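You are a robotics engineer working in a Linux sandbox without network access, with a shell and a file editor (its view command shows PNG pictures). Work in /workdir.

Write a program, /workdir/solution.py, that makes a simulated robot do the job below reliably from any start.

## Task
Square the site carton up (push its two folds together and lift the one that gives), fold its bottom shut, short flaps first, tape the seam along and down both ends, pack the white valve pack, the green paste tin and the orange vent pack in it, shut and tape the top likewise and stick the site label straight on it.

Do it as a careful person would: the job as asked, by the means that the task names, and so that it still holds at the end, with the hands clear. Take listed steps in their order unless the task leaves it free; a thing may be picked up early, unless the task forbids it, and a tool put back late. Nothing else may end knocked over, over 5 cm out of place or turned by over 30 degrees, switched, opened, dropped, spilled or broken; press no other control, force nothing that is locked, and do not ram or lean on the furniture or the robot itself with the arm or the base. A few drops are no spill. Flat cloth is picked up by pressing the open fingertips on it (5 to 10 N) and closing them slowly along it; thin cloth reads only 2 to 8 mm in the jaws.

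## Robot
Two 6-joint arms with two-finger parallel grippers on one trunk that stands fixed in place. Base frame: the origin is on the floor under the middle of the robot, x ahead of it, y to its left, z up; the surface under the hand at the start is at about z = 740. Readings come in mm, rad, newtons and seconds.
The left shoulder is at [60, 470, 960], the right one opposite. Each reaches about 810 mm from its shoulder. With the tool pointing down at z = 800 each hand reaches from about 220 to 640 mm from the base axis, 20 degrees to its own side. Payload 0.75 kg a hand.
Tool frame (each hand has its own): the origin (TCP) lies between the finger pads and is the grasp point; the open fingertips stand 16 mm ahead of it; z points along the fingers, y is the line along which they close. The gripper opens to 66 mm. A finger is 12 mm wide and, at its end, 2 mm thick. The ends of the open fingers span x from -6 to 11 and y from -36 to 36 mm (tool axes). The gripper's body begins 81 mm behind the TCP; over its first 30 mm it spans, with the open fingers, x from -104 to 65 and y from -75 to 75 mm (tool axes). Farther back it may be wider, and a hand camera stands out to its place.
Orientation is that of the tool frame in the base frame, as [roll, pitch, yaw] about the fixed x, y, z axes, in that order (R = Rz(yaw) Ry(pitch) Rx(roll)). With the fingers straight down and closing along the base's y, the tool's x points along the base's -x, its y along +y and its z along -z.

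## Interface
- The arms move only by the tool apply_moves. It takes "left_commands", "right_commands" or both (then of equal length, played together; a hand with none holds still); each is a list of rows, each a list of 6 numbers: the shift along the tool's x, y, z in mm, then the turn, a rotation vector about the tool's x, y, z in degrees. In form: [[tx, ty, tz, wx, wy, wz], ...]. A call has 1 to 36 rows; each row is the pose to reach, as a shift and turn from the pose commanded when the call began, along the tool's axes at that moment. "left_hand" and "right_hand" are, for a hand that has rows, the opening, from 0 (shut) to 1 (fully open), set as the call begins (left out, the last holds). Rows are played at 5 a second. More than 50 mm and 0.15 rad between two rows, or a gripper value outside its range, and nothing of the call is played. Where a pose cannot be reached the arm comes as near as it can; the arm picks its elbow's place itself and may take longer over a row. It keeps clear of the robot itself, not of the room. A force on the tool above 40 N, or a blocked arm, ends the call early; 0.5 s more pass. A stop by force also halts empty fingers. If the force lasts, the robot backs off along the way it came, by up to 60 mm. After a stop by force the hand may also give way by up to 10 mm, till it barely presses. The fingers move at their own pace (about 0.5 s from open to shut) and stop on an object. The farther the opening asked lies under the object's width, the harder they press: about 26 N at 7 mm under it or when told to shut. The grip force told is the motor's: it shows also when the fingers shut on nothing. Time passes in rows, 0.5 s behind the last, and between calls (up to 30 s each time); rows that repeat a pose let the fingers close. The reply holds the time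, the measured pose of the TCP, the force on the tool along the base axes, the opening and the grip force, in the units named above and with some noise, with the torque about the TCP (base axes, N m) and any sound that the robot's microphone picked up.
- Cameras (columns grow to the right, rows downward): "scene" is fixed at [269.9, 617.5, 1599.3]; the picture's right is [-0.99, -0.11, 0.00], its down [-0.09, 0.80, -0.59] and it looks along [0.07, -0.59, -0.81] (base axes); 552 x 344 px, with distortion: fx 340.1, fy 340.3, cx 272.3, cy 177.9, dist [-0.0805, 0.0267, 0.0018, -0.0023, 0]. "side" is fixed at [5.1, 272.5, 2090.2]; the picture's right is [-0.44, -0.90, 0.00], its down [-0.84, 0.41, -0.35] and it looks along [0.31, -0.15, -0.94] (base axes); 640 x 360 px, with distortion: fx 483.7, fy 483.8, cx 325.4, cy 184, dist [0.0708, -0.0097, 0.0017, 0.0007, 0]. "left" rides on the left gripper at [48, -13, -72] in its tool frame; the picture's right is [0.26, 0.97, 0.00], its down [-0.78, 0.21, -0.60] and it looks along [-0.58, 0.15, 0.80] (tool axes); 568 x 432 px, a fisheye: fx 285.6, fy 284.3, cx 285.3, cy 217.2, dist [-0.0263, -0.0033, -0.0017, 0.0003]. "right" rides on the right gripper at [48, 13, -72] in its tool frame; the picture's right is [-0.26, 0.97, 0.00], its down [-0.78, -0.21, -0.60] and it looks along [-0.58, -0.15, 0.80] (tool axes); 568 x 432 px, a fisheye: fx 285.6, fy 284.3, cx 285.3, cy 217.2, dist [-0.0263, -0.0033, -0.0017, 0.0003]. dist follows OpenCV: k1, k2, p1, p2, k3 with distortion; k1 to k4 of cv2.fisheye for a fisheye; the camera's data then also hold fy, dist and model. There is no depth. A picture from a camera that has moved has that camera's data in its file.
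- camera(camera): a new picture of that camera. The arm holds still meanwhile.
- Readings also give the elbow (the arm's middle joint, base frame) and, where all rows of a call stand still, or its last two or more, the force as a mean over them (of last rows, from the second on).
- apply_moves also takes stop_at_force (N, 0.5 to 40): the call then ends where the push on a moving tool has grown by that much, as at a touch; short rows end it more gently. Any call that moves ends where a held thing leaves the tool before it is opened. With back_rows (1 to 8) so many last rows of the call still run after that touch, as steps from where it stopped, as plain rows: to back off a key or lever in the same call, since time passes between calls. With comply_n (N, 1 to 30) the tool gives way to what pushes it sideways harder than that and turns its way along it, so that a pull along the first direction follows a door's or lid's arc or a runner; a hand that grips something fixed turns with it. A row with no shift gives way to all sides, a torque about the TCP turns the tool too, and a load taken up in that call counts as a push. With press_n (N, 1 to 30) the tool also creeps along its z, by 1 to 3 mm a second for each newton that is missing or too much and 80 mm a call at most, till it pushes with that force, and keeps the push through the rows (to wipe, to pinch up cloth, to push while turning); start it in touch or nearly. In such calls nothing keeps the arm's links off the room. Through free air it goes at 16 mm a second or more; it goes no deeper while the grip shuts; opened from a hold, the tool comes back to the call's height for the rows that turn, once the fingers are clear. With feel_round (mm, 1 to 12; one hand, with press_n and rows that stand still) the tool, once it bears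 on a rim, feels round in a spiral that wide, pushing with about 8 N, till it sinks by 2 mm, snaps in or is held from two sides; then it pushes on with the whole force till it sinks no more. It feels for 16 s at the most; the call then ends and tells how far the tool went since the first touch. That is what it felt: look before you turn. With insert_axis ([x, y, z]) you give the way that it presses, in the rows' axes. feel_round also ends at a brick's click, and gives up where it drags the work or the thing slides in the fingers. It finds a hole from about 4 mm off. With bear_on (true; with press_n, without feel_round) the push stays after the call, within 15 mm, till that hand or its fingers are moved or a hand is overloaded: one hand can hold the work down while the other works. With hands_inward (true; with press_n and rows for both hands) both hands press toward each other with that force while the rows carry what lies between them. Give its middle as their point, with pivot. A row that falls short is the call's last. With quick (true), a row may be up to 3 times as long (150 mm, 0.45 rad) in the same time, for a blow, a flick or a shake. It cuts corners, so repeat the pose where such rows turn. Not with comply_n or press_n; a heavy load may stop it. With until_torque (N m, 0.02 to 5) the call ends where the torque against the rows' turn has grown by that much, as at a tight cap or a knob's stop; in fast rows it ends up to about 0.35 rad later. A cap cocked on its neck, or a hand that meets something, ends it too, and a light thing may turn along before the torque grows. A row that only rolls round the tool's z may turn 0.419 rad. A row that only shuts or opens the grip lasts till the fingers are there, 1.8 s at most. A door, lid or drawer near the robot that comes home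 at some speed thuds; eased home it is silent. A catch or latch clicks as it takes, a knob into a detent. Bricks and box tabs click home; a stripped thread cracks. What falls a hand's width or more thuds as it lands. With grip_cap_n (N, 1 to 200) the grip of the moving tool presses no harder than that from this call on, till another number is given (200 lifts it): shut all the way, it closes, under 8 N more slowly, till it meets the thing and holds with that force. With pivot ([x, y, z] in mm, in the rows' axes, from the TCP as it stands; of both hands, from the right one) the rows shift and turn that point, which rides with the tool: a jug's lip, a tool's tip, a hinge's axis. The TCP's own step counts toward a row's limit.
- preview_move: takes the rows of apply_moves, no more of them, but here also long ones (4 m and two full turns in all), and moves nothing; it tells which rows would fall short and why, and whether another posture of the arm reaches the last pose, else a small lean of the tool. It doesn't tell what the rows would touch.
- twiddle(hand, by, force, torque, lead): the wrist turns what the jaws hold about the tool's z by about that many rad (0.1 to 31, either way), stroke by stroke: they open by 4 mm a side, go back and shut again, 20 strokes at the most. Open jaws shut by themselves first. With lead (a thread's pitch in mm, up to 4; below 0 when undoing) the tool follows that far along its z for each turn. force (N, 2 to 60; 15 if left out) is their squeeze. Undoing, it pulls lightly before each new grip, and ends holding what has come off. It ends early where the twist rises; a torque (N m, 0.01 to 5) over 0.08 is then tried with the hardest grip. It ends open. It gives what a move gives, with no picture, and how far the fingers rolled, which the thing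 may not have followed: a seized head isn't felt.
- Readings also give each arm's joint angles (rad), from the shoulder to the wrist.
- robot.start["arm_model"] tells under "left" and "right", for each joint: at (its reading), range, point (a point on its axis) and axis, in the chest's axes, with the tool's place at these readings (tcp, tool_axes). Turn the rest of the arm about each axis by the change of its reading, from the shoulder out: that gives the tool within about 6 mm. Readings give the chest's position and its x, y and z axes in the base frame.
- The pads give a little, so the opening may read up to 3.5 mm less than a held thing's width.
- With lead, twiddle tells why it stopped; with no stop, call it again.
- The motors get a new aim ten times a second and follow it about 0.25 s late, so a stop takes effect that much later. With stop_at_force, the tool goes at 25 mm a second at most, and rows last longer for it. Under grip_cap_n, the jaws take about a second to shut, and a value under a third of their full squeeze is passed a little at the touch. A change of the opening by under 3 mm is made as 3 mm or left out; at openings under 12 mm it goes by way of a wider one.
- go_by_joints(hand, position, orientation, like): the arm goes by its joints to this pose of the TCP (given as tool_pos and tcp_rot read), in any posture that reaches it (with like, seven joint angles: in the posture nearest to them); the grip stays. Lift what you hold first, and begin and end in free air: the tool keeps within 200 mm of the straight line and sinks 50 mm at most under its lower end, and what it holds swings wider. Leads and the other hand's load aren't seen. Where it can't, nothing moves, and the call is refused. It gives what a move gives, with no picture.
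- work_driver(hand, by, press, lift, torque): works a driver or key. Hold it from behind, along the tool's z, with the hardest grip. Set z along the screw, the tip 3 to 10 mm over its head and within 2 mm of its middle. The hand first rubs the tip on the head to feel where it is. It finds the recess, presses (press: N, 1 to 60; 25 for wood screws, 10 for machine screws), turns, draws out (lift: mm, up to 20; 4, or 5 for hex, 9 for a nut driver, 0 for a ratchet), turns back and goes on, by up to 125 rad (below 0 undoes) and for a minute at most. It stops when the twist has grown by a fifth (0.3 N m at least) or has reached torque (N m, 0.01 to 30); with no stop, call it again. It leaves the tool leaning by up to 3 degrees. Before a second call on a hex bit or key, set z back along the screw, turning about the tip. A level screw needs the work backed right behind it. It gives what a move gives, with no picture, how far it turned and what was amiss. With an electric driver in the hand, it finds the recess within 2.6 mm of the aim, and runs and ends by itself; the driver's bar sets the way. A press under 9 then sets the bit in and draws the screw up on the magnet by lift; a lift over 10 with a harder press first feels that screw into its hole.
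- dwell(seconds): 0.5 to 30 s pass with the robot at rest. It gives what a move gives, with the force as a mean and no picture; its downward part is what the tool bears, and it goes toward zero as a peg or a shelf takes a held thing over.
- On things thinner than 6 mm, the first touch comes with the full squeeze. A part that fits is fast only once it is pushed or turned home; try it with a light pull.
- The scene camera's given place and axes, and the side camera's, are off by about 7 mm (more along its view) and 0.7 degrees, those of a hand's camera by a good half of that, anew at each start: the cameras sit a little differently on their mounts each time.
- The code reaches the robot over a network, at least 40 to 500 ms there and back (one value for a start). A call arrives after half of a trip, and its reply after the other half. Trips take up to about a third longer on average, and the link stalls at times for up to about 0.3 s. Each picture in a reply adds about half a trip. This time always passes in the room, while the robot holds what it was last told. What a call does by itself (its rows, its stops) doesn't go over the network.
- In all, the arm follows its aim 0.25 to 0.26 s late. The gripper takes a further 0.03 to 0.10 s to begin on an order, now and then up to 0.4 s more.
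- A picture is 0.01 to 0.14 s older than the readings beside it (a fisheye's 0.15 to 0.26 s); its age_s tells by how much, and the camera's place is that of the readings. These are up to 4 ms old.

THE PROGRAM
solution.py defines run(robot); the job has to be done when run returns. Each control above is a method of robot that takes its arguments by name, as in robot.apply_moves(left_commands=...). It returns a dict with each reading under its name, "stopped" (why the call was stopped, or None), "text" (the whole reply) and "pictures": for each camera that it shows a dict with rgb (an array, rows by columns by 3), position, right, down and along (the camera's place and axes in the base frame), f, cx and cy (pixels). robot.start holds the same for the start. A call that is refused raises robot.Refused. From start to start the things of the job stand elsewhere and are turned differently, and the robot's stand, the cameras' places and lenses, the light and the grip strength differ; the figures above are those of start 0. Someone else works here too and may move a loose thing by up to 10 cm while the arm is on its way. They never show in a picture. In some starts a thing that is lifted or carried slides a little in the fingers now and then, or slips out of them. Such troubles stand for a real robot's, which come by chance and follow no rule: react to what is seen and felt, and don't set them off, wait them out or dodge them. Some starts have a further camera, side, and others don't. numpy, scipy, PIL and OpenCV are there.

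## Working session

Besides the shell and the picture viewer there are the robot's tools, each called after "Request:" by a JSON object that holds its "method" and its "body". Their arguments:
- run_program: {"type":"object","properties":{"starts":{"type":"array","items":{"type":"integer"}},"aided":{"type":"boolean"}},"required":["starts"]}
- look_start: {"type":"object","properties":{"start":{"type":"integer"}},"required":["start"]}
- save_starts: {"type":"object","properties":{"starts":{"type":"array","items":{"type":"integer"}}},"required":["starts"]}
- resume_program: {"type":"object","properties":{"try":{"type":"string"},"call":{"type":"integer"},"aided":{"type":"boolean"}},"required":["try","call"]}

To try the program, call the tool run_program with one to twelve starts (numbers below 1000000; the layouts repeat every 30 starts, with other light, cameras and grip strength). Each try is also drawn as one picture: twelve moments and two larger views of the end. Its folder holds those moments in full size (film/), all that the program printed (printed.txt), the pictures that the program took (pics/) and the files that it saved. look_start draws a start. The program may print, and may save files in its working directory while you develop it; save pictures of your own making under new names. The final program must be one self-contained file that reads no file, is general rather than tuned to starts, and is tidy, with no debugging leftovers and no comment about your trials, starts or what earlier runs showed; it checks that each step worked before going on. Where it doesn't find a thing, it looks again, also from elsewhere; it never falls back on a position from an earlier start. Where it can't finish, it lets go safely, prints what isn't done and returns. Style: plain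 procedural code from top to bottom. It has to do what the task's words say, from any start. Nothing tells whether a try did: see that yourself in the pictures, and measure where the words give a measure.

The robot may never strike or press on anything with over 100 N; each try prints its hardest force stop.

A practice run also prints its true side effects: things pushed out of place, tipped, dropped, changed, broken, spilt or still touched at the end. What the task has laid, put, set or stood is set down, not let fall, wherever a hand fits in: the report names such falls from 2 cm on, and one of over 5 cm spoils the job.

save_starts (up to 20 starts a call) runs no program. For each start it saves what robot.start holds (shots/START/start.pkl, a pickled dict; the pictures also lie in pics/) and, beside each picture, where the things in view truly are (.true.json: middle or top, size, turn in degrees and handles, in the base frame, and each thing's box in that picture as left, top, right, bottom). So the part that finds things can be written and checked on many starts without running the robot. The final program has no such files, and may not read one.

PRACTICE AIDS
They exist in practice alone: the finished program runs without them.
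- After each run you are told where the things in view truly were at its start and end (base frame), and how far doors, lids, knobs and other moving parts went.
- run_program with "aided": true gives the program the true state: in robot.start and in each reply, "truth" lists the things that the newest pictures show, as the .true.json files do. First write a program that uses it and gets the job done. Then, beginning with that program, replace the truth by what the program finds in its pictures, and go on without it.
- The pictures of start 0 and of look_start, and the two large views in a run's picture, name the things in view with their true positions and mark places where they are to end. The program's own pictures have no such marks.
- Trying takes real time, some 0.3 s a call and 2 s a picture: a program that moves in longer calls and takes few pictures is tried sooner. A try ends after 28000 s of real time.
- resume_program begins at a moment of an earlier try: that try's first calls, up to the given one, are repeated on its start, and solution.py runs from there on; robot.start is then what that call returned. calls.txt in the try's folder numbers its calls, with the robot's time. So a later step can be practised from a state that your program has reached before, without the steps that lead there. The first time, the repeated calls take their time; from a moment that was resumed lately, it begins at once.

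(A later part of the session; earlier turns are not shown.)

Request:
{"method": "run_program", "body": {"starts": [3,5,7,9,10,11,12,14,15,17,18], "aided": true}}

```text
start 3: the program ran to its end; ended at 103 s after 47 calls; force stops 0; side effects: none; picture: runs/054_start3/film.png
truly, at the start (base frame, mm): site carton middle [415.0, 25.0, 742.0], turned -90.0 degrees; white valve pack middle [358.0, 182.0, 759.0], turned 168.0 degrees; site carton inside top [370.0, 25.0, 818.0], turned -90.0 degrees; green paste tin middle [583.0, 135.0, 758.0], turned -13.0 degrees; orange vent pack middle [320.0, 335.0, 756.0], turned 155.0 degrees; site label middle [530.0, 250.0, 815.0], turned -90.0 degrees; site carton front bottom flap middle [326.0, 25.0, 742.0], turned to 0.0 degrees (shut 90.0, open 0.0); site carton back bottom flap middle [326.0, -125.0, 751.0], turned to 0.0 degrees (shut 90.0, open 0.0); site carton left bottom flap middle [330.0, 60.0, 748.0], turned to 0.0 degrees (shut 90.0, open 0.0); site carton right bottom flap middle [330.0, -160.0, 744.0], turned to -0.0 degrees (shut 90.0, open 0.0); site carton back wall middle [415.0, -125.0, 751.0], turned to 178.0 degrees (shut 90.0, open 0.0); site carton left wall middle [415.0, 60.0, 748.0], turned to 2.0 degrees (shut 90.0, open 0.0); site carton right wall middle [415.0, -160.0, 744.0], turned to 2.0 degrees (shut 90.0, open 0.0); site carton front top flap middle [504.0, 25.0, 742.0], turned to 0.0 degrees (shut 90.0, open 0.0); site carton left top flap middle [500.0, 60.0, 748.0], turned to 0.0 degrees (shut 90.0, open 0.0); site carton back top flap middle [504.0, -125.0, 751.0], turned to 0.0 degrees (shut 90.0, open 0.0)
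truly, at the end (base frame, mm): site carton middle [415.0, 25.0, 742.0], turned -90.0 degrees; white valve pack middle [358.0, 182.0, 759.0], turned 168.0 degrees; site carton inside top [370.0, 25.0, 818.0], turned -90.0 degrees; green paste tin middle [583.0, 135.0, 758.0], turned -13.0 degrees; orange vent pack middle [320.0, 335.0, 756.0], turned 155.0 degrees; site label middle [530.0, 250.0, 815.0], turned -90.0 degrees; blue tape gun middle [419.0, -381.0, 769.0], turned 10.0 degrees
truly, parts that move: site carton front bottom flap turns from 90 (shut) to 0 (open) degrees: 0 at the start, 0 to 0 on the way, 0 at the end; site carton back bottom flap turns from 90 (shut) to 0 (open) degrees: 0 at the start, 0 to 0 on the way, 0 at the end; site carton left bottom flap turns from 90 (shut) to 0 (open) degrees: 0 at the start, 0 to 0 on the way, 0 at the end; site carton right bottom flap turns from 90 (shut) to 0 (open) degrees: -0 at the start, -0 to -0 on the way, -0 at the end; site carton back wall turns from 90 (shut) to 0 (open) degrees: 178 at the start, 178 to 178 on the way, 178 at the end; site carton left wall turns from 90 (shut) to 0 (open) degrees: 2 at the start, 2 to 2 on the way, 2 at the end; site carton right wall turns from 90 (shut) to 0 (open) degrees: 2 at the start, 2 to 2 on the way, 2 at the end; site carton front top flap turns from 90 (shut) to 0 (open) degrees: 0 at the start, 0 to 0 on the way, 0 at the end
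CHECKPOINT cal3 try 054_start3 call 47
(51, 3090, np.float64(0.5493713020889319))

start 5: the program ran to its end; ended at 106 s after 47 calls; force stops 0; side effects: none; picture: runs/054_start5/film.png
truly, at the start (base frame, mm): site carton middle [423.0, -116.0, 742.0], turned -94.0 degrees; white valve pack middle [445.0, 146.0, 759.0], turned 69.0 degrees; site carton inside top [378.0, -113.0, 818.0], turned -94.0 degrees; green paste tin middle [532.0, 293.0, 758.0], turned 38.0 degrees; orange vent pack middle [309.0, 281.0, 756.0], turned -130.0 degrees; site label middle [562.0, 133.0, 815.0], turned -76.0 degrees; label feeder middle [588.0, 139.0, 777.0], turned -76.0 degrees; site carton left bottom flap middle [340.0, -75.0, 748.0], turned to 0.0 degrees (shut 90.0, open 0.0); site carton front bottom flap middle [334.0, -110.0, 742.0], turned to 0.0 degrees (shut 90.0, open 0.0); site carton back bottom flap middle [325.0, -260.0, 751.0], turned to 0.0 degrees (shut 90.0, open 0.0); site carton left wall middle [425.0, -81.0, 748.0], turned to 2.0 degrees (shut 90.0, open 0.0); site carton back wall middle [414.0, -265.0, 751.0], turned to 178.0 degrees (shut 90.0, open 0.0); site carton left top flap middle [510.0, -86.0, 748.0], turned to 0.0 degrees (shut 90.0, open 0.0); site carton front top flap middle [512.0, -121.0, 742.0], turned to 0.0 degrees (shut 90.0, open 0.0); site carton back top flap middle [502.0, -271.0, 751.0], turned to 0.0 degrees (shut 90.0, open 0.0); carton leaflet middle [677.0, -189.0, 873.0], turned -102.0 degrees
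truly, at the end (base frame, mm): white valve pack middle [445.0, 146.0, 759.0], turned 69.0 degrees; site carton inside top [378.0, -113.0, 818.0], turned -94.0 degrees; green paste tin middle [532.0, 293.0, 758.0], turned 38.0 degrees; orange vent pack middle [309.0, 281.0, 756.0], turned -130.0 degrees; site label middle [562.0, 133.0, 815.0], turned -76.0 degrees; blue tape gun middle [499.0, -512.0, 769.0], turned -1.0 degrees; site carton right bottom flap middle [327.0, -295.0, 744.0], turned to -0.0 degrees (shut 90.0, open 0.0); site carton right wall middle [412.0, -301.0, 744.0], turned to 2.0 degrees (shut 90.0, open 0.0); site carton back bottom flap middle [325.0, -260.0, 751.0], turned to 0.0 degrees (shut 90.0, open 0.0); site carton back wall middle [414.0, -265.0, 751.0], turned to 178.0 degrees (shut 90.0, open 0.0); site carton right top flap middle [496.0, -306.0, 744.0], turned to -0.0 degrees (shut 90.0, open 0.0)
truly, parts that move: site carton left bottom flap turns from 90 (shut) to 0 (open) degrees: 0 at the start, 0 to 0 on the way, 0 at the end; site carton front bottom flap turns from 90 (shut) to 0 (open) degrees: 0 at the start, 0 to 0 on the way, 0 at the end; site carton back bottom flap turns from 90 (shut) to 0 (open) degrees: 0 at the start, 0 to 0 on the way, 0 at the end; site carton left wall turns from 90 (shut) to 0 (open) degrees: 2 at the start, 2 to 2 on the way, 2 at the end; site carton back wall turns from 90 (shut) to 0 (open) degrees: 178 at the start, 178 to 178 on the way, 178 at the end; site carton left top flap turns from 90 (shut) to 0 (open) degrees: 0 at the start, 0 to 0 on the way, 0 at the end; site carton front top flap turns from 90 (shut) to 0 (open) degrees: 0 at the start, 0 to 0 on the way, 0 at the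 end; site carton back top flap turns from 90 (shut) to 0 (open) degrees: 0 at the start, 0 to 0 on the way, 0 at the end
CHECKPOINT cal5 try 054_start5 call 47
(39, 2105, np.float64(0.5420773225335112))

start 7: the program ran to its end; ended at 100 s after 47 calls; force stops 0; side effects: none; picture: runs/054_start7/film.png
truly, at the start (base frame, mm): site carton middle [436.0, -106.0, 742.0], turned -86.0 degrees; white valve pack middle [322.0, 173.0, 759.0], turned 131.0 degrees; site carton inside top [391.0, -109.0, 818.0], turned -86.0 degrees; green paste tin middle [375.0, 342.0, 758.0], turned 79.0 degrees; orange vent pack middle [455.0, 257.0, 756.0], turned -59.0 degrees; site label middle [560.0, 132.0, 815.0], turned -72.0 degrees; site carton left bottom flap middle [349.0, -77.0, 748.0], turned to 0.0 degrees (shut 90.0, open 0.0); site carton front bottom flap middle [347.0, -112.0, 742.0], turned to 0.0 degrees (shut 90.0, open 0.0); site carton left wall middle [434.0, -71.0, 748.0], turned to 2.0 degrees (shut 90.0, open 0.0); site carton back bottom flap middle [357.0, -262.0, 751.0], turned to 0.0 degrees (shut 90.0, open 0.0); site carton left top flap middle [518.0, -66.0, 748.0], turned to 0.0 degrees (shut 90.0, open 0.0); site carton back wall middle [445.0, -256.0, 751.0], turned to 178.0 degrees (shut 90.0, open 0.0); site carton front top flap middle [525.0, -101.0, 742.0], turned to 0.0 degrees (shut 90.0, open 0.0); site carton right bottom flap middle [363.0, -296.0, 744.0], turned to -0.0 degrees (shut 90.0, open 0.0); site carton right wall middle [448.0, -291.0, 744.0], turned to 2.0 degrees (shut 90.0, open 0.0); site carton back top flap middle [534.0, -250.0, 751.0], turned to 0.0 degrees (shut 90.0, open 0.0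)
truly, at the end (base frame, mm): white valve pack middle [322.0, 173.0, 759.0], turned 131.0 degrees; site carton inside top [391.0, -109.0, 818.0], turned -86.0 degrees; green paste tin middle [375.0, 342.0, 758.0], turned 79.0 degrees; orange vent pack middle [455.0, 257.0, 756.0], turned -59.0 degrees; site label middle [560.0, 132.0, 815.0], turned -72.0 degrees; blue tape gun middle [454.0, -466.0, 769.0], turned 23.0 degrees; site carton right bottom flap middle [363.0, -296.0, 744.0], turned to -0.0 degrees (shut 90.0, open 0.0); site carton right wall middle [448.0, -291.0, 744.0], turned to 2.0 degrees (shut 90.0, open 0.0); site carton back bottom flap middle [357.0, -262.0, 751.0], turned to 0.0 degrees (shut 90.0, open 0.0)
truly, parts that move: site carton left bottom flap turns from 90 (shut) to 0 (open) degrees: 0 at the start, 0 to 0 on the way, 0 at the end; site carton front bottom flap turns from 90 (shut) to 0 (open) degrees: 0 at the start, 0 to 0 on the way, 0 at the end; site carton left wall turns from 90 (shut) to 0 (open) degrees: 2 at the start, 2 to 2 on the way, 2 at the end; site carton back bottom flap turns from 90 (shut) to 0 (open) degrees: 0 at the start, 0 to 0 on the way, 0 at the end; site carton left top flap turns from 90 (shut) to 0 (open) degrees: 0 at the start, 0 to 0 on the way, 0 at the end; site carton back wall turns from 90 (shut) to 0 (open) degrees: 178 at the start, 178 to 178 on the way, 178 at the end; site carton front top flap turns from 90 (shut) to 0 (open) degrees: 0 at the start, 0 to 0 on the way, 0 at the end; site carton right bottom flap turns from 90 (shut) to 0 (open) degrees: -0 at the start, -0 to -0 on the way, -0 at the end
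CHECKPOINT cal7 try 054_start7 call 47
(47, 2608, np.float64(0.42180483182038764))

start 9: the program ran to its end; ended at 110 s after 47 calls; force stops 0; side effects: none; picture: runs/054_start9/film.png
truly, at the start (base frame, mm): white valve pack middle [384.0, 36.0, 759.0], turned -36.0 degrees; site carton inside top [461.0, -220.0, 818.0], turned -74.0 degrees; green paste tin middle [350.0, 196.0, 758.0], turned 153.0 degrees; orange vent pack middle [520.0, 145.0, 756.0], turned -163.0 degrees; site label middle [580.0, 0.0, 815.0], turned -90.0 degrees; site carton left bottom flap middle [413.0, -198.0, 748.0], turned to 0.0 degrees (shut 90.0, open 0.0); site carton front bottom flap middle [419.0, -233.0, 742.0], turned to 0.0 degrees (shut 90.0, open 0.0); site carton back bottom flap middle [461.0, -377.0, 751.0], turned to 0.0 degrees (shut 90.0, open 0.0); site carton left wall middle [494.0, -174.0, 748.0], turned to 2.0 degrees (shut 90.0, open 0.0); site carton right bottom flap middle [475.0, -409.0, 744.0], turned to -0.0 degrees (shut 90.0, open 0.0); site carton back wall middle [547.0, -351.0, 751.0], turned to 178.0 degrees (shut 90.0, open 0.0); site carton left top flap middle [576.0, -150.0, 748.0], turned to 0.0 degrees (shut 90.0, open 0.0); site carton front top flap middle [589.0, -182.0, 742.0], turned to 0.0 degrees (shut 90.0, open 0.0); site carton back top flap middle [632.0, -326.0, 751.0], turned to 0.0 degrees (shut 90.0, open 0.0); label feeder middle [606.0, 0.0, 777.0], turned -90.0 degrees; blue tape gun middle [500.0, -558.0, 769.0], turned 17.0 degrees
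truly, at the end (base frame, mm): white valve pack middle [384.0, 36.0, 759.0], turned -36.0 degrees; site carton inside top [461.0, -220.0, 818.0], turned -74.0 degrees; green paste tin middle [350.0, 196.0, 758.0], turned 153.0 degrees; orange vent pack middle [520.0, 145.0, 756.0], turned -163.0 degrees; site label middle [580.0, 0.0, 815.0], turned -90.0 degrees; blue tape gun middle [500.0, -558.0, 769.0], turned 17.0 degrees; site carton right bottom flap middle [475.0, -409.0, 744.0], turned to -0.0 degrees (shut 90.0, open 0.0); site carton back bottom flap middle [461.0, -377.0, 751.0], turned to 0.0 degrees (shut 90.0, open 0.0); site carton back wall middle [547.0, -351.0, 751.0], turned to 178.0 degrees (shut 90.0, open 0.0)
truly, parts that move: site carton left bottom flap turns from 90 (shut) to 0 (open) degrees: 0 at the start, 0 to 0 on the way, 0 at the end; site carton front bottom flap turns from 90 (shut) to 0 (open) degrees: 0 at the start, 0 to 0 on the way, 0 at the end; site carton back bottom flap turns from 90 (shut) to 0 (open) degrees: 0 at the start, 0 to 0 on the way, 0 at the end; site carton left wall turns from 90 (shut) to 0 (open) degrees: 2 at the start, 2 to 2 on the way, 2 at the end; site carton right bottom flap turns from 90 (shut) to 0 (open) degrees: -0 at the start, -0 to -0 on the way, -0 at the end; site carton back wall turns from 90 (shut) to 0 (open) degrees: 178 at the start, 178 to 178 on the way, 178 at the end; site carton left top flap turns from 90 (shut) to 0 (open) degrees: 0 at the start, 0 to 0 on the way, 0 at the end; site carton front top flap turns from 90 (shut) to 0 (open) degrees: 0 at the start, 0 to 0 on the way, 0 at the end
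CHECKPOINT cal9 try 054_start9 call 47
(43, 2111, np.float64(0.4902596252011888))

start 10: the program ran to its end; ended at 93 s after 47 calls; force stops 0; side effects: none; picture: runs/054_start10/film.png
truly, at the start (base frame, mm): site carton middle [465.0, -25.0, 742.0], turned -90.0 degrees; white valve pack middle [434.0, 189.0, 759.0], turned 125.0 degrees; site carton inside top [420.0, -25.0, 818.0], turned -90.0 degrees; green paste tin middle [552.0, 355.0, 758.0], turned 177.0 degrees; orange vent pack middle [342.0, 299.0, 756.0], turned 30.0 degrees; site label middle [580.0, 200.0, 815.0], turned -90.0 degrees; site carton front bottom flap middle [376.0, -25.0, 742.0], turned to 0.0 degrees (shut 90.0, open 0.0); site carton left bottom flap middle [380.0, 10.0, 748.0], turned to 0.0 degrees (shut 90.0, open 0.0); site carton back bottom flap middle [376.0, -175.0, 751.0], turned to 0.0 degrees (shut 90.0, open 0.0); label feeder middle [606.0, 200.0, 777.0], turned -90.0 degrees; site carton right bottom flap middle [380.0, -210.0, 744.0], turned to -0.0 degrees (shut 90.0, open 0.0); site carton left wall middle [465.0, 10.0, 748.0], turned to 2.0 degrees (shut 90.0, open 0.0); site carton back wall middle [465.0, -175.0, 751.0], turned to 178.0 degrees (shut 90.0, open 0.0); site carton right wall middle [465.0, -210.0, 744.0], turned to 2.0 degrees (shut 90.0, open 0.0); site carton left top flap middle [550.0, 10.0, 748.0], turned to 0.0 degrees (shut 90.0, open 0.0); site carton front top flap middle [554.0, -25.0, 742.0], turned to 0.0 degrees (shut 90.0, open 0.0)
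truly, at the end (base frame, mm): white valve pack middle [434.0, 189.0, 759.0], turned 125.0 degrees; site carton inside top [420.0, -25.0, 818.0], turned -90.0 degrees; green paste tin middle [552.0, 355.0, 758.0], turned 177.0 degrees; orange vent pack middle [342.0, 299.0, 756.0], turned 30.0 degrees; site label middle [580.0, 200.0, 815.0], turned -90.0 degrees; blue tape gun middle [469.0, -431.0, 769.0], turned 10.0 degrees
truly, parts that move: site carton front bottom flap turns from 90 (shut) to 0 (open) degrees: 0 at the start, 0 to 0 on the way, 0 at the end; site carton left bottom flap turns from 90 (shut) to 0 (open) degrees: 0 at the start, 0 to 0 on the way, 0 at the end; site carton back bottom flap turns from 90 (shut) to 0 (open) degrees: 0 at the start, 0 to 0 on the way, 0 at the end; site carton right bottom flap turns from 90 (shut) to 0 (open) degrees: -0 at the start, -0 to -0 on the way, -0 at the end; site carton left wall turns from 90 (shut) to 0 (open) degrees: 2 at the start, 2 to 2 on the way, 2 at the end; site carton back wall turns from 90 (shut) to 0 (open) degrees: 178 at the start, 178 to 178 on the way, 178 at the end; site carton right wall turns from 90 (shut) to 0 (open) degrees: 2 at the start, 2 to 2 on the way, 2 at the end; site carton left top flap turns from 90 (shut) to 0 (open) degrees: 0 at the start, 0 to 0 on the way, 0 at the end
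CHECKPOINT cal10 try 054_start10 call 47
(44, 2553, np.float64(0.481815014191958))

start 11: the program ran to its end; ended at 101 s after 47 calls; force stops 0; side effects: none; picture: runs/054_start11/film.png
truly, at the start (base frame, mm): site carton middle [305.0, -123.0, 742.0], turned -92.0 degrees; white valve pack middle [342.0, 182.0, 759.0], turned -178.0 degrees; site carton inside top [261.0, -121.0, 818.0], turned -92.0 degrees; green paste tin middle [393.0, 345.0, 758.0], turned -134.0 degrees; orange vent pack middle [323.0, 102.0, 756.0], turned 90.0 degrees; site label middle [495.0, 132.0, 815.0], turned -72.0 degrees; site carton left wall middle [307.0, -88.0, 748.0], turned to 2.0 degrees (shut 90.0, open 0.0); site carton left top flap middle [392.0, -91.0, 748.0], turned to 0.0 degrees (shut 90.0, open 0.0); site carton front top flap middle [394.0, -127.0, 742.0], turned to 0.0 degrees (shut 90.0, open 0.0); site carton left bottom flap middle [222.0, -85.0, 748.0], turned to 0.0 degrees (shut 90.0, open 0.0); site carton front bottom flap middle [217.0, -119.0, 742.0], turned to 0.0 degrees (shut 90.0, open 0.0); site carton back wall middle [299.0, -273.0, 751.0], turned to 178.0 degrees (shut 90.0, open 0.0); site carton back top flap middle [388.0, -276.0, 751.0], turned to 0.0 degrees (shut 90.0, open 0.0); label feeder middle [519.0, 140.0, 777.0], turned -72.0 degrees; site carton back bottom flap middle [210.0, -269.0, 751.0], turned to 0.0 degrees (shut 90.0, open 0.0); blue tape gun middle [392.0, -494.0, 769.0], turned 24.0 degrees
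truly, at the end (base frame, mm): site carton middle [305.0, -123.0, 742.0], turned -92.0 degrees; white valve pack middle [342.0, 182.0, 759.0], turned -178.0 degrees; site carton inside top [261.0, -121.0, 818.0], turned -92.0 degrees; green paste tin middle [393.0, 345.0, 758.0], turned -134.0 degrees; orange vent pack middle [323.0, 102.0, 756.0], turned 90.0 degrees; site label middle [495.0, 132.0, 815.0], turned -72.0 degrees; blue tape gun middle [392.0, -494.0, 769.0], turned 24.0 degrees; site carton right top flap middle [383.0, -311.0, 744.0], turned to -0.0 degrees (shut 90.0, open 0.0); site carton right wall middle [298.0, -308.0, 744.0], turned to 2.0 degrees (shut 90.0, open 0.0); site carton back top flap middle [388.0, -276.0, 751.0], turned to 0.0 degrees (shut 90.0, open 0.0); site carton back wall middle [299.0, -273.0, 751.0], turned to 178.0 degrees (shut 90.0, open 0.0); site carton right bottom flap middle [213.0, -304.0, 744.0], turned to -0.0 degrees (shut 90.0, open 0.0)
truly, parts that move: site carton left wall turns from 90 (shut) to 0 (open) degrees: 2 at the start, 2 to 2 on the way, 2 at the end; site carton left top flap turns from 90 (shut) to 0 (open) degrees: 0 at the start, 0 to 0 on the way, 0 at the end; site carton front top flap turns from 90 (shut) to 0 (open) degrees: 0 at the start, 0 to 0 on the way, 0 at the end; site carton left bottom flap turns from 90 (shut) to 0 (open) degrees: 0 at the start, 0 to 0 on the way, 0 at the end; site carton front bottom flap turns from 90 (shut) to 0 (open) degrees: 0 at the start, 0 to 0 on the way, 0 at the end; site carton back wall turns from 90 (shut) to 0 (open) degrees: 178 at the start, 178 to 178 on the way, 178 at the end; site carton back top flap turns from 90 (shut) to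 0 (open) degrees: 0 at the start, 0 to 0 on the way, 0 at the end; site carton back bottom flap turns from 90 (shut) to 0 (open) degrees: 0 at the start, 0 to 0 on the way, 0 at the end
CHECKPOINT cal11 try 054_start11 call 47
(56, 3696, np.float64(0.5342913643068854))

start 12: the program ran to its end; ended at 93 s after 47 calls; force stops 0; side effects: none; picture: runs/054_start12/film.png
truly, at the start (base frame, mm): site carton middle [474.0, -156.0, 742.0], turned -65.0 degrees; white valve pack middle [567.0, 278.0, 759.0], turned -44.0 degrees; site carton inside top [433.0, -175.0, 818.0], turned -65.0 degrees; green paste tin middle [476.0, 77.0, 758.0], turned -139.0 degrees; orange vent pack middle [399.0, 293.0, 756.0], turned -46.0 degrees; site label middle [595.0, 101.0, 815.0], turned -110.0 degrees; site carton left bottom flap middle [382.0, -160.0, 748.0], turned to 0.0 degrees (shut 90.0, open 0.0); site carton front bottom flap middle [393.0, -193.0, 742.0], turned to 0.0 degrees (shut 90.0, open 0.0); site carton left wall middle [459.0, -124.0, 748.0], turned to 2.0 degrees (shut 90.0, open 0.0); site carton left top flap middle [536.0, -89.0, 748.0], turned to 0.0 degrees (shut 90.0, open 0.0); site carton back bottom flap middle [456.0, -330.0, 751.0], turned to 0.0 degrees (shut 90.0, open 0.0); site carton front top flap middle [554.0, -119.0, 742.0], turned to 0.0 degrees (shut 90.0, open 0.0); site carton back wall middle [536.0, -293.0, 751.0], turned to 178.0 degrees (shut 90.0, open 0.0)
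truly, at the end (base frame, mm): white valve pack middle [567.0, 278.0, 759.0], turned -44.0 degrees; site carton inside top [433.0, -175.0, 818.0], turned -65.0 degrees; green paste tin middle [476.0, 77.0, 758.0], turned -139.0 degrees; orange vent pack middle [399.0, 293.0, 756.0], turned -46.0 degrees; site label middle [595.0, 101.0, 815.0], turned -110.0 degrees; blue tape gun middle [529.0, -492.0, 769.0], turned 1.0 degrees; site carton right bottom flap middle [474.0, -360.0, 744.0], turned to -0.0 degrees (shut 90.0, open 0.0); site carton back bottom flap middle [456.0, -330.0, 751.0], turned to 0.0 degrees (shut 90.0, open 0.0)
truly, parts that move: site carton left bottom flap turns from 90 (shut) to 0 (open) degrees: 0 at the start, 0 to 0 on the way, 0 at the end; site carton front bottom flap turns from 90 (shut) to 0 (open) degrees: 0 at the start, 0 to 0 on the way, 0 at the end; site carton left wall turns from 90 (shut) to 0 (open) degrees: 2 at the start, 2 to 2 on the way, 2 at the end; site carton left top flap turns from 90 (shut) to 0 (open) degrees: 0 at the start, 0 to 0 on the way, 0 at the end; site carton back bottom flap turns from 90 (shut) to 0 (open) degrees: 0 at the start, 0 to 0 on the way, 0 at the end; site carton front top flap turns from 90 (shut) to 0 (open) degrees: 0 at the start, 0 to 0 on the way, 0 at the end; site carton back wall turns from 90 (shut) to 0 (open) degrees: 178 at the start, 178 to 178 on the way, 178 at the end; site carton right bottom flap turns from 90 (shut) to 0 (open) degrees: -0 at the start, -0 to -0 on the way, -0 at the end
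CHECKPOINT cal12 try 054_start12 call 47
(53, 2864, np.float64(0.40997258161794925))

start 14: the program ran to its end; ended at 102 s after 47 calls; force stops 0; side effects: none; picture: runs/054_start14/film.png
truly, at the start (base frame, mm): site carton middle [454.0, -65.0, 742.0], turned -72.0 degrees; white valve pack middle [351.0, 137.0, 759.0], turned -166.0 degrees; site carton inside top [412.0, -78.0, 818.0], turned -72.0 degrees; green paste tin middle [653.0, 141.0, 758.0], turned -158.0 degrees; orange vent pack middle [382.0, 225.0, 756.0], turned -168.0 degrees; site label middle [515.0, 144.0, 815.0], turned -89.0 degrees; label feeder middle [541.0, 144.0, 777.0], turned -89.0 degrees; site carton left bottom flap middle [363.0, -57.0, 748.0], turned to 0.0 degrees (shut 90.0, open 0.0); site carton front bottom flap middle [370.0, -92.0, 742.0], turned to 0.0 degrees (shut 90.0, open 0.0); site carton back bottom flap middle [416.0, -235.0, 751.0], turned to 0.0 degrees (shut 90.0, open 0.0); site carton left wall middle [444.0, -31.0, 748.0], turned to 2.0 degrees (shut 90.0, open 0.0); site carton left top flap middle [524.0, -5.0, 748.0], turned to 0.0 degrees (shut 90.0, open 0.0); site carton right bottom flap middle [431.0, -267.0, 744.0], turned to -0.0 degrees (shut 90.0, open 0.0); site carton back wall middle [501.0, -207.0, 751.0], turned to 178.0 degrees (shut 90.0, open 0.0); site carton front top flap middle [539.0, -37.0, 742.0], turned to 0.0 degrees (shut 90.0, open 0.0); site carton back top flap middle [585.0, -180.0, 751.0], turned to 0.0 degrees (shut 90.0, open 0.0)
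truly, at the end (base frame, mm): white valve pack middle [351.0, 137.0, 759.0], turned -166.0 degrees; site carton inside top [412.0, -78.0, 818.0], turned -72.0 degrees; green paste tin middle [653.0, 141.0, 758.0], turned -158.0 degrees; orange vent pack middle [382.0, 225.0, 756.0], turned -168.0 degrees; site label middle [515.0, 144.0, 815.0], turned -89.0 degrees; blue tape gun middle [501.0, -496.0, 769.0], turned -9.0 degrees
truly, parts that move: site carton left bottom flap turns from 90 (shut) to 0 (open) degrees: 0 at the start, 0 to 0 on the way, 0 at the end; site carton front bottom flap turns from 90 (shut) to 0 (open) degrees: 0 at the start, 0 to 0 on the way, 0 at the end; site carton back bottom flap turns from 90 (shut) to 0 (open) degrees: 0 at the start, 0 to 0 on the way, 0 at the end; site carton left wall turns from 90 (shut) to 0 (open) degrees: 2 at the start, 2 to 2 on the way, 2 at the end; site carton left top flap turns from 90 (shut) to 0 (open) degrees: 0 at the start, 0 to 0 on the way, 0 at the end; site carton right bottom flap turns from 90 (shut) to 0 (open) degrees: -0 at the start, -0 to -0 on the way, -0 at the end; site carton back wall turns from 90 (shut) to 0 (open) degrees: 178 at the start, 178 to 178 on the way, 178 at the end; site carton front top flap turns from 90 (shut) to 0 (open) degrees: 0 at the start, 0 to 0 on the way, 0 at the end
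CHECKPOINT cal14 try 054_start14 call 47
(48, 3195, np.float64(0.48509255978210325))

start 15: the program ran to its end; ended at 100 s after 47 calls; force stops 0; side effects: none; picture: runs/054_start15/film.png
truly, at the start (base frame, mm): site carton middle [480.0, -35.0, 742.0], turned -77.0 degrees; white valve pack middle [320.0, 238.0, 759.0], turned -82.0 degrees; site carton inside top [436.0, -46.0, 818.0], turned -77.0 degrees; green paste tin middle [463.0, 207.0, 758.0], turned -78.0 degrees; orange vent pack middle [469.0, 373.0, 756.0], turned -125.0 degrees; site label middle [567.0, 234.0, 815.0], turned -106.0 degrees; site carton left bottom flap middle [389.0, -21.0, 748.0], turned to 0.0 degrees (shut 90.0, open 0.0); site carton front bottom flap middle [393.0, -56.0, 742.0], turned to 0.0 degrees (shut 90.0, open 0.0); label feeder middle [592.0, 227.0, 777.0], turned -106.0 degrees; site carton left wall middle [472.0, -1.0, 748.0], turned to 2.0 degrees (shut 90.0, open 0.0); site carton back bottom flap middle [428.0, -202.0, 751.0], turned to 0.0 degrees (shut 90.0, open 0.0); site carton left top flap middle [554.0, 19.0, 748.0], turned to 0.0 degrees (shut 90.0, open 0.0); site carton back wall middle [514.0, -181.0, 751.0], turned to 178.0 degrees (shut 90.0, open 0.0); site carton front top flap middle [566.0, -15.0, 742.0], turned to 0.0 degrees (shut 90.0, open 0.0); site carton right wall middle [522.0, -215.0, 744.0], turned to 2.0 degrees (shut 90.0, open 0.0)
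truly, at the end (base frame, mm): site carton middle [480.0, -35.0, 742.0], turned -77.0 degrees; white valve pack middle [320.0, 238.0, 759.0], turned -82.0 degrees; site carton inside top [436.0, -46.0, 818.0], turned -77.0 degrees; green paste tin middle [463.0, 207.0, 758.0], turned -78.0 degrees; orange vent pack middle [469.0, 373.0, 756.0], turned -125.0 degrees; site label middle [567.0, 234.0, 815.0], turned -106.0 degrees; blue tape gun middle [456.0, -473.0, 769.0], turned -10.0 degrees
truly, parts that move: site carton left bottom flap turns from 90 (shut) to 0 (open) degrees: 0 at the start, 0 to 0 on the way, 0 at the end; site carton front bottom flap turns from 90 (shut) to 0 (open) degrees: 0 at the start, 0 to 0 on the way, 0 at the end; site carton left wall turns from 90 (shut) to 0 (open) degrees: 2 at the start, 2 to 2 on the way, 2 at the end; site carton back bottom flap turns from 90 (shut) to 0 (open) degrees: 0 at the start, 0 to 0 on the way, 0 at the end; site carton left top flap turns from 90 (shut) to 0 (open) degrees: 0 at the start, 0 to 0 on the way, 0 at the end; site carton back wall turns from 90 (shut) to 0 (open) degrees: 178 at the start, 178 to 178 on the way, 178 at the end; site carton front top flap turns from 90 (shut) to 0 (open) degrees: 0 at the start, 0 to 0 on the way, 0 at the end; site carton right wall turns from 90 (shut) to 0 (open) degrees: 2 at the start, 2 to 2 on the way, 2 at the end
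CHECKPOINT cal15 try 054_start15 call 47
(54, 4034, np.float64(0.4354175682943391))

start 17: the program ran to its end; ended at 101 s after 47 calls; force stops 0; side effects: none; picture: runs/054_start17/film.png
truly, at the start (base frame, mm): white valve pack middle [378.0, 62.0, 759.0], turned 140.0 degrees; site carton inside top [420.0, -125.0, 818.0], turned -90.0 degrees; green paste tin middle [420.0, 254.0, 758.0], turned -157.0 degrees; orange vent pack middle [485.0, 51.0, 756.0], turned 91.0 degrees; site label middle [580.0, 100.0, 815.0], turned -90.0 degrees; site carton left bottom flap middle [380.0, -90.0, 748.0], turned to 0.0 degrees (shut 90.0, open 0.0); site carton front bottom flap middle [376.0, -125.0, 742.0], turned to 0.0 degrees (shut 90.0, open 0.0); site carton left wall middle [465.0, -90.0, 748.0], turned to 2.0 degrees (shut 90.0, open 0.0); site carton back bottom flap middle [376.0, -275.0, 751.0], turned to 0.0 degrees (shut 90.0, open 0.0); site carton right bottom flap middle [380.0, -310.0, 744.0], turned to -0.0 degrees (shut 90.0, open 0.0); site carton back wall middle [465.0, -275.0, 751.0], turned to 178.0 degrees (shut 90.0, open 0.0); site carton left top flap middle [550.0, -90.0, 748.0], turned to 0.0 degrees (shut 90.0, open 0.0); site carton front top flap middle [554.0, -125.0, 742.0], turned to 0.0 degrees (shut 90.0, open 0.0); site carton right wall middle [465.0, -310.0, 744.0], turned to 2.0 degrees (shut 90.0, open 0.0); site carton back top flap middle [554.0, -275.0, 751.0], turned to 0.0 degrees (shut 90.0, open 0.0); site carton right top flap middle [550.0, -310.0, 744.0], turned to -0.0 degrees (shut 90.0, open 0.0)
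truly, at the end (base frame, mm): white valve pack middle [378.0, 62.0, 759.0], turned 140.0 degrees; site carton inside top [420.0, -125.0, 818.0], turned -90.0 degrees; green paste tin middle [420.0, 254.0, 758.0], turned -157.0 degrees; orange vent pack middle [485.0, 51.0, 756.0], turned 91.0 degrees; site label middle [580.0, 100.0, 815.0], turned -90.0 degrees; blue tape gun middle [469.0, -531.0, 769.0], turned 10.0 degrees; site carton right bottom flap middle [380.0, -310.0, 744.0], turned to -0.0 degrees (shut 90.0, open 0.0); site carton right wall middle [465.0, -310.0, 744.0], turned to 2.0 degrees (shut 90.0, open 0.0); site carton back bottom flap middle [376.0, -275.0, 751.0], turned to 0.0 degrees (shut 90.0, open 0.0); site carton back wall middle [465.0, -275.0, 751.0], turned to 178.0 degrees (shut 90.0, open 0.0)
truly, parts that move: site carton left bottom flap turns from 90 (shut) to 0 (open) degrees: 0 at the start, 0 to 0 on the way, 0 at the end; site carton front bottom flap turns from 90 (shut) to 0 (open) degrees: 0 at the start, 0 to 0 on the way, 0 at the end; site carton left wall turns from 90 (shut) to 0 (open) degrees: 2 at the start, 2 to 2 on the way, 2 at the end; site carton back bottom flap turns from 90 (shut) to 0 (open) degrees: 0 at the start, 0 to 0 on the way, 0 at the end; site carton right bottom flap turns from 90 (shut) to 0 (open) degrees: -0 at the start, -0 to -0 on the way, -0 at the end; site carton back wall turns from 90 (shut) to 0 (open) degrees: 178 at the start, 178 to 178 on the way, 178 at the end; site carton left top flap turns from 90 (shut) to 0 (open) degrees: 0 at the start, 0 to 0 on the way, 0 at the end; site carton front top flap turns from 90 (shut) to 0 (open) degrees: 0 at the start, 0 to 0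 on the way, 0 at the end
CHECKPOINT cal17 try 054_start17 call 47
(53, 3006, np.float64(0.5468789980177182))

start 18: the program ran to its end; ended at 96 s after 47 calls; force stops 0; side effects: none; picture: runs/054_start18/film.png
truly, at the start (base frame, mm): white valve pack middle [387.0, 284.0, 759.0], turned 30.0 degrees; site carton inside top [418.0, -71.0, 818.0], turned -84.0 degrees; green paste tin middle [644.0, 158.0, 758.0], turned 81.0 degrees; orange vent pack middle [287.0, 13.0, 756.0], turned 73.0 degrees; site label middle [484.0, 141.0, 815.0], turned -95.0 degrees; label feeder middle [510.0, 139.0, 777.0], turned -95.0 degrees; site carton front bottom flap middle [374.0, -75.0, 742.0], turned to 0.0 degrees (shut 90.0, open 0.0); site carton left bottom flap middle [375.0, -40.0, 748.0], turned to 0.0 degrees (shut 90.0, open 0.0); site carton back bottom flap middle [389.0, -224.0, 751.0], turned to 0.0 degrees (shut 90.0, open 0.0); site carton right bottom flap middle [396.0, -259.0, 744.0], turned to -0.0 degrees (shut 90.0, open 0.0); site carton left wall middle [459.0, -32.0, 748.0], turned to 2.0 degrees (shut 90.0, open 0.0); site carton back wall middle [477.0, -216.0, 751.0], turned to 178.0 degrees (shut 90.0, open 0.0); site carton right wall middle [481.0, -251.0, 744.0], turned to 2.0 degrees (shut 90.0, open 0.0); site carton left top flap middle [544.0, -23.0, 748.0], turned to 0.0 degrees (shut 90.0, open 0.0); site carton front top flap middle [551.0, -58.0, 742.0], turned to 0.0 degrees (shut 90.0, open 0.0); site carton back top flap middle [566.0, -207.0, 751.0], turned to 0.0 degrees (shut 90.0, open 0.0)
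truly, at the end (base frame, mm): site carton middle [463.0, -67.0, 742.0], turned -84.0 degrees; white valve pack middle [387.0, 284.0, 759.0], turned 30.0 degrees; site carton inside top [418.0, -71.0, 818.0], turned -84.0 degrees; green paste tin middle [644.0, 158.0, 758.0], turned 81.0 degrees; orange vent pack middle [287.0, 13.0, 756.0], turned 73.0 degrees; site label middle [484.0, 141.0, 815.0], turned -95.0 degrees; blue tape gun middle [442.0, -436.0, 769.0], turned 16.0 degrees; site carton right bottom flap middle [396.0, -259.0, 744.0], turned to -0.0 degrees (shut 90.0, open 0.0)
truly, parts that move: site carton front bottom flap turns from 90 (shut) to 0 (open) degrees: 0 at the start, 0 to 0 on the way, 0 at the end; site carton left bottom flap turns from 90 (shut) to 0 (open) degrees: 0 at the start, 0 to 0 on the way, 0 at the end; site carton back bottom flap turns from 90 (shut) to 0 (open) degrees: 0 at the start, 0 to 0 on the way, 0 at the end; site carton right bottom flap turns from 90 (shut) to 0 (open) degrees: -0 at the start, -0 to -0 on the way, -0 at the end; site carton left wall turns from 90 (shut) to 0 (open) degrees: 2 at the start, 2 to 2 on the way, 2 at the end; site carton back wall turns from 90 (shut) to 0 (open) degrees: 178 at the start, 178 to 178 on the way, 178 at the end; site carton right wall turns from 90 (shut) to 0 (open) degrees: 2 at the start, 2 to 2 on the way, 2 at the end; site carton left top flap turns from 90 (shut) to 0 (open) degrees: 0 at the start, 0 to 0 on the way, 0 at the end
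CHECKPOINT cal18 try 054_start18 call 47
(48, 3483, np.float64(0.44247621129811976))
```

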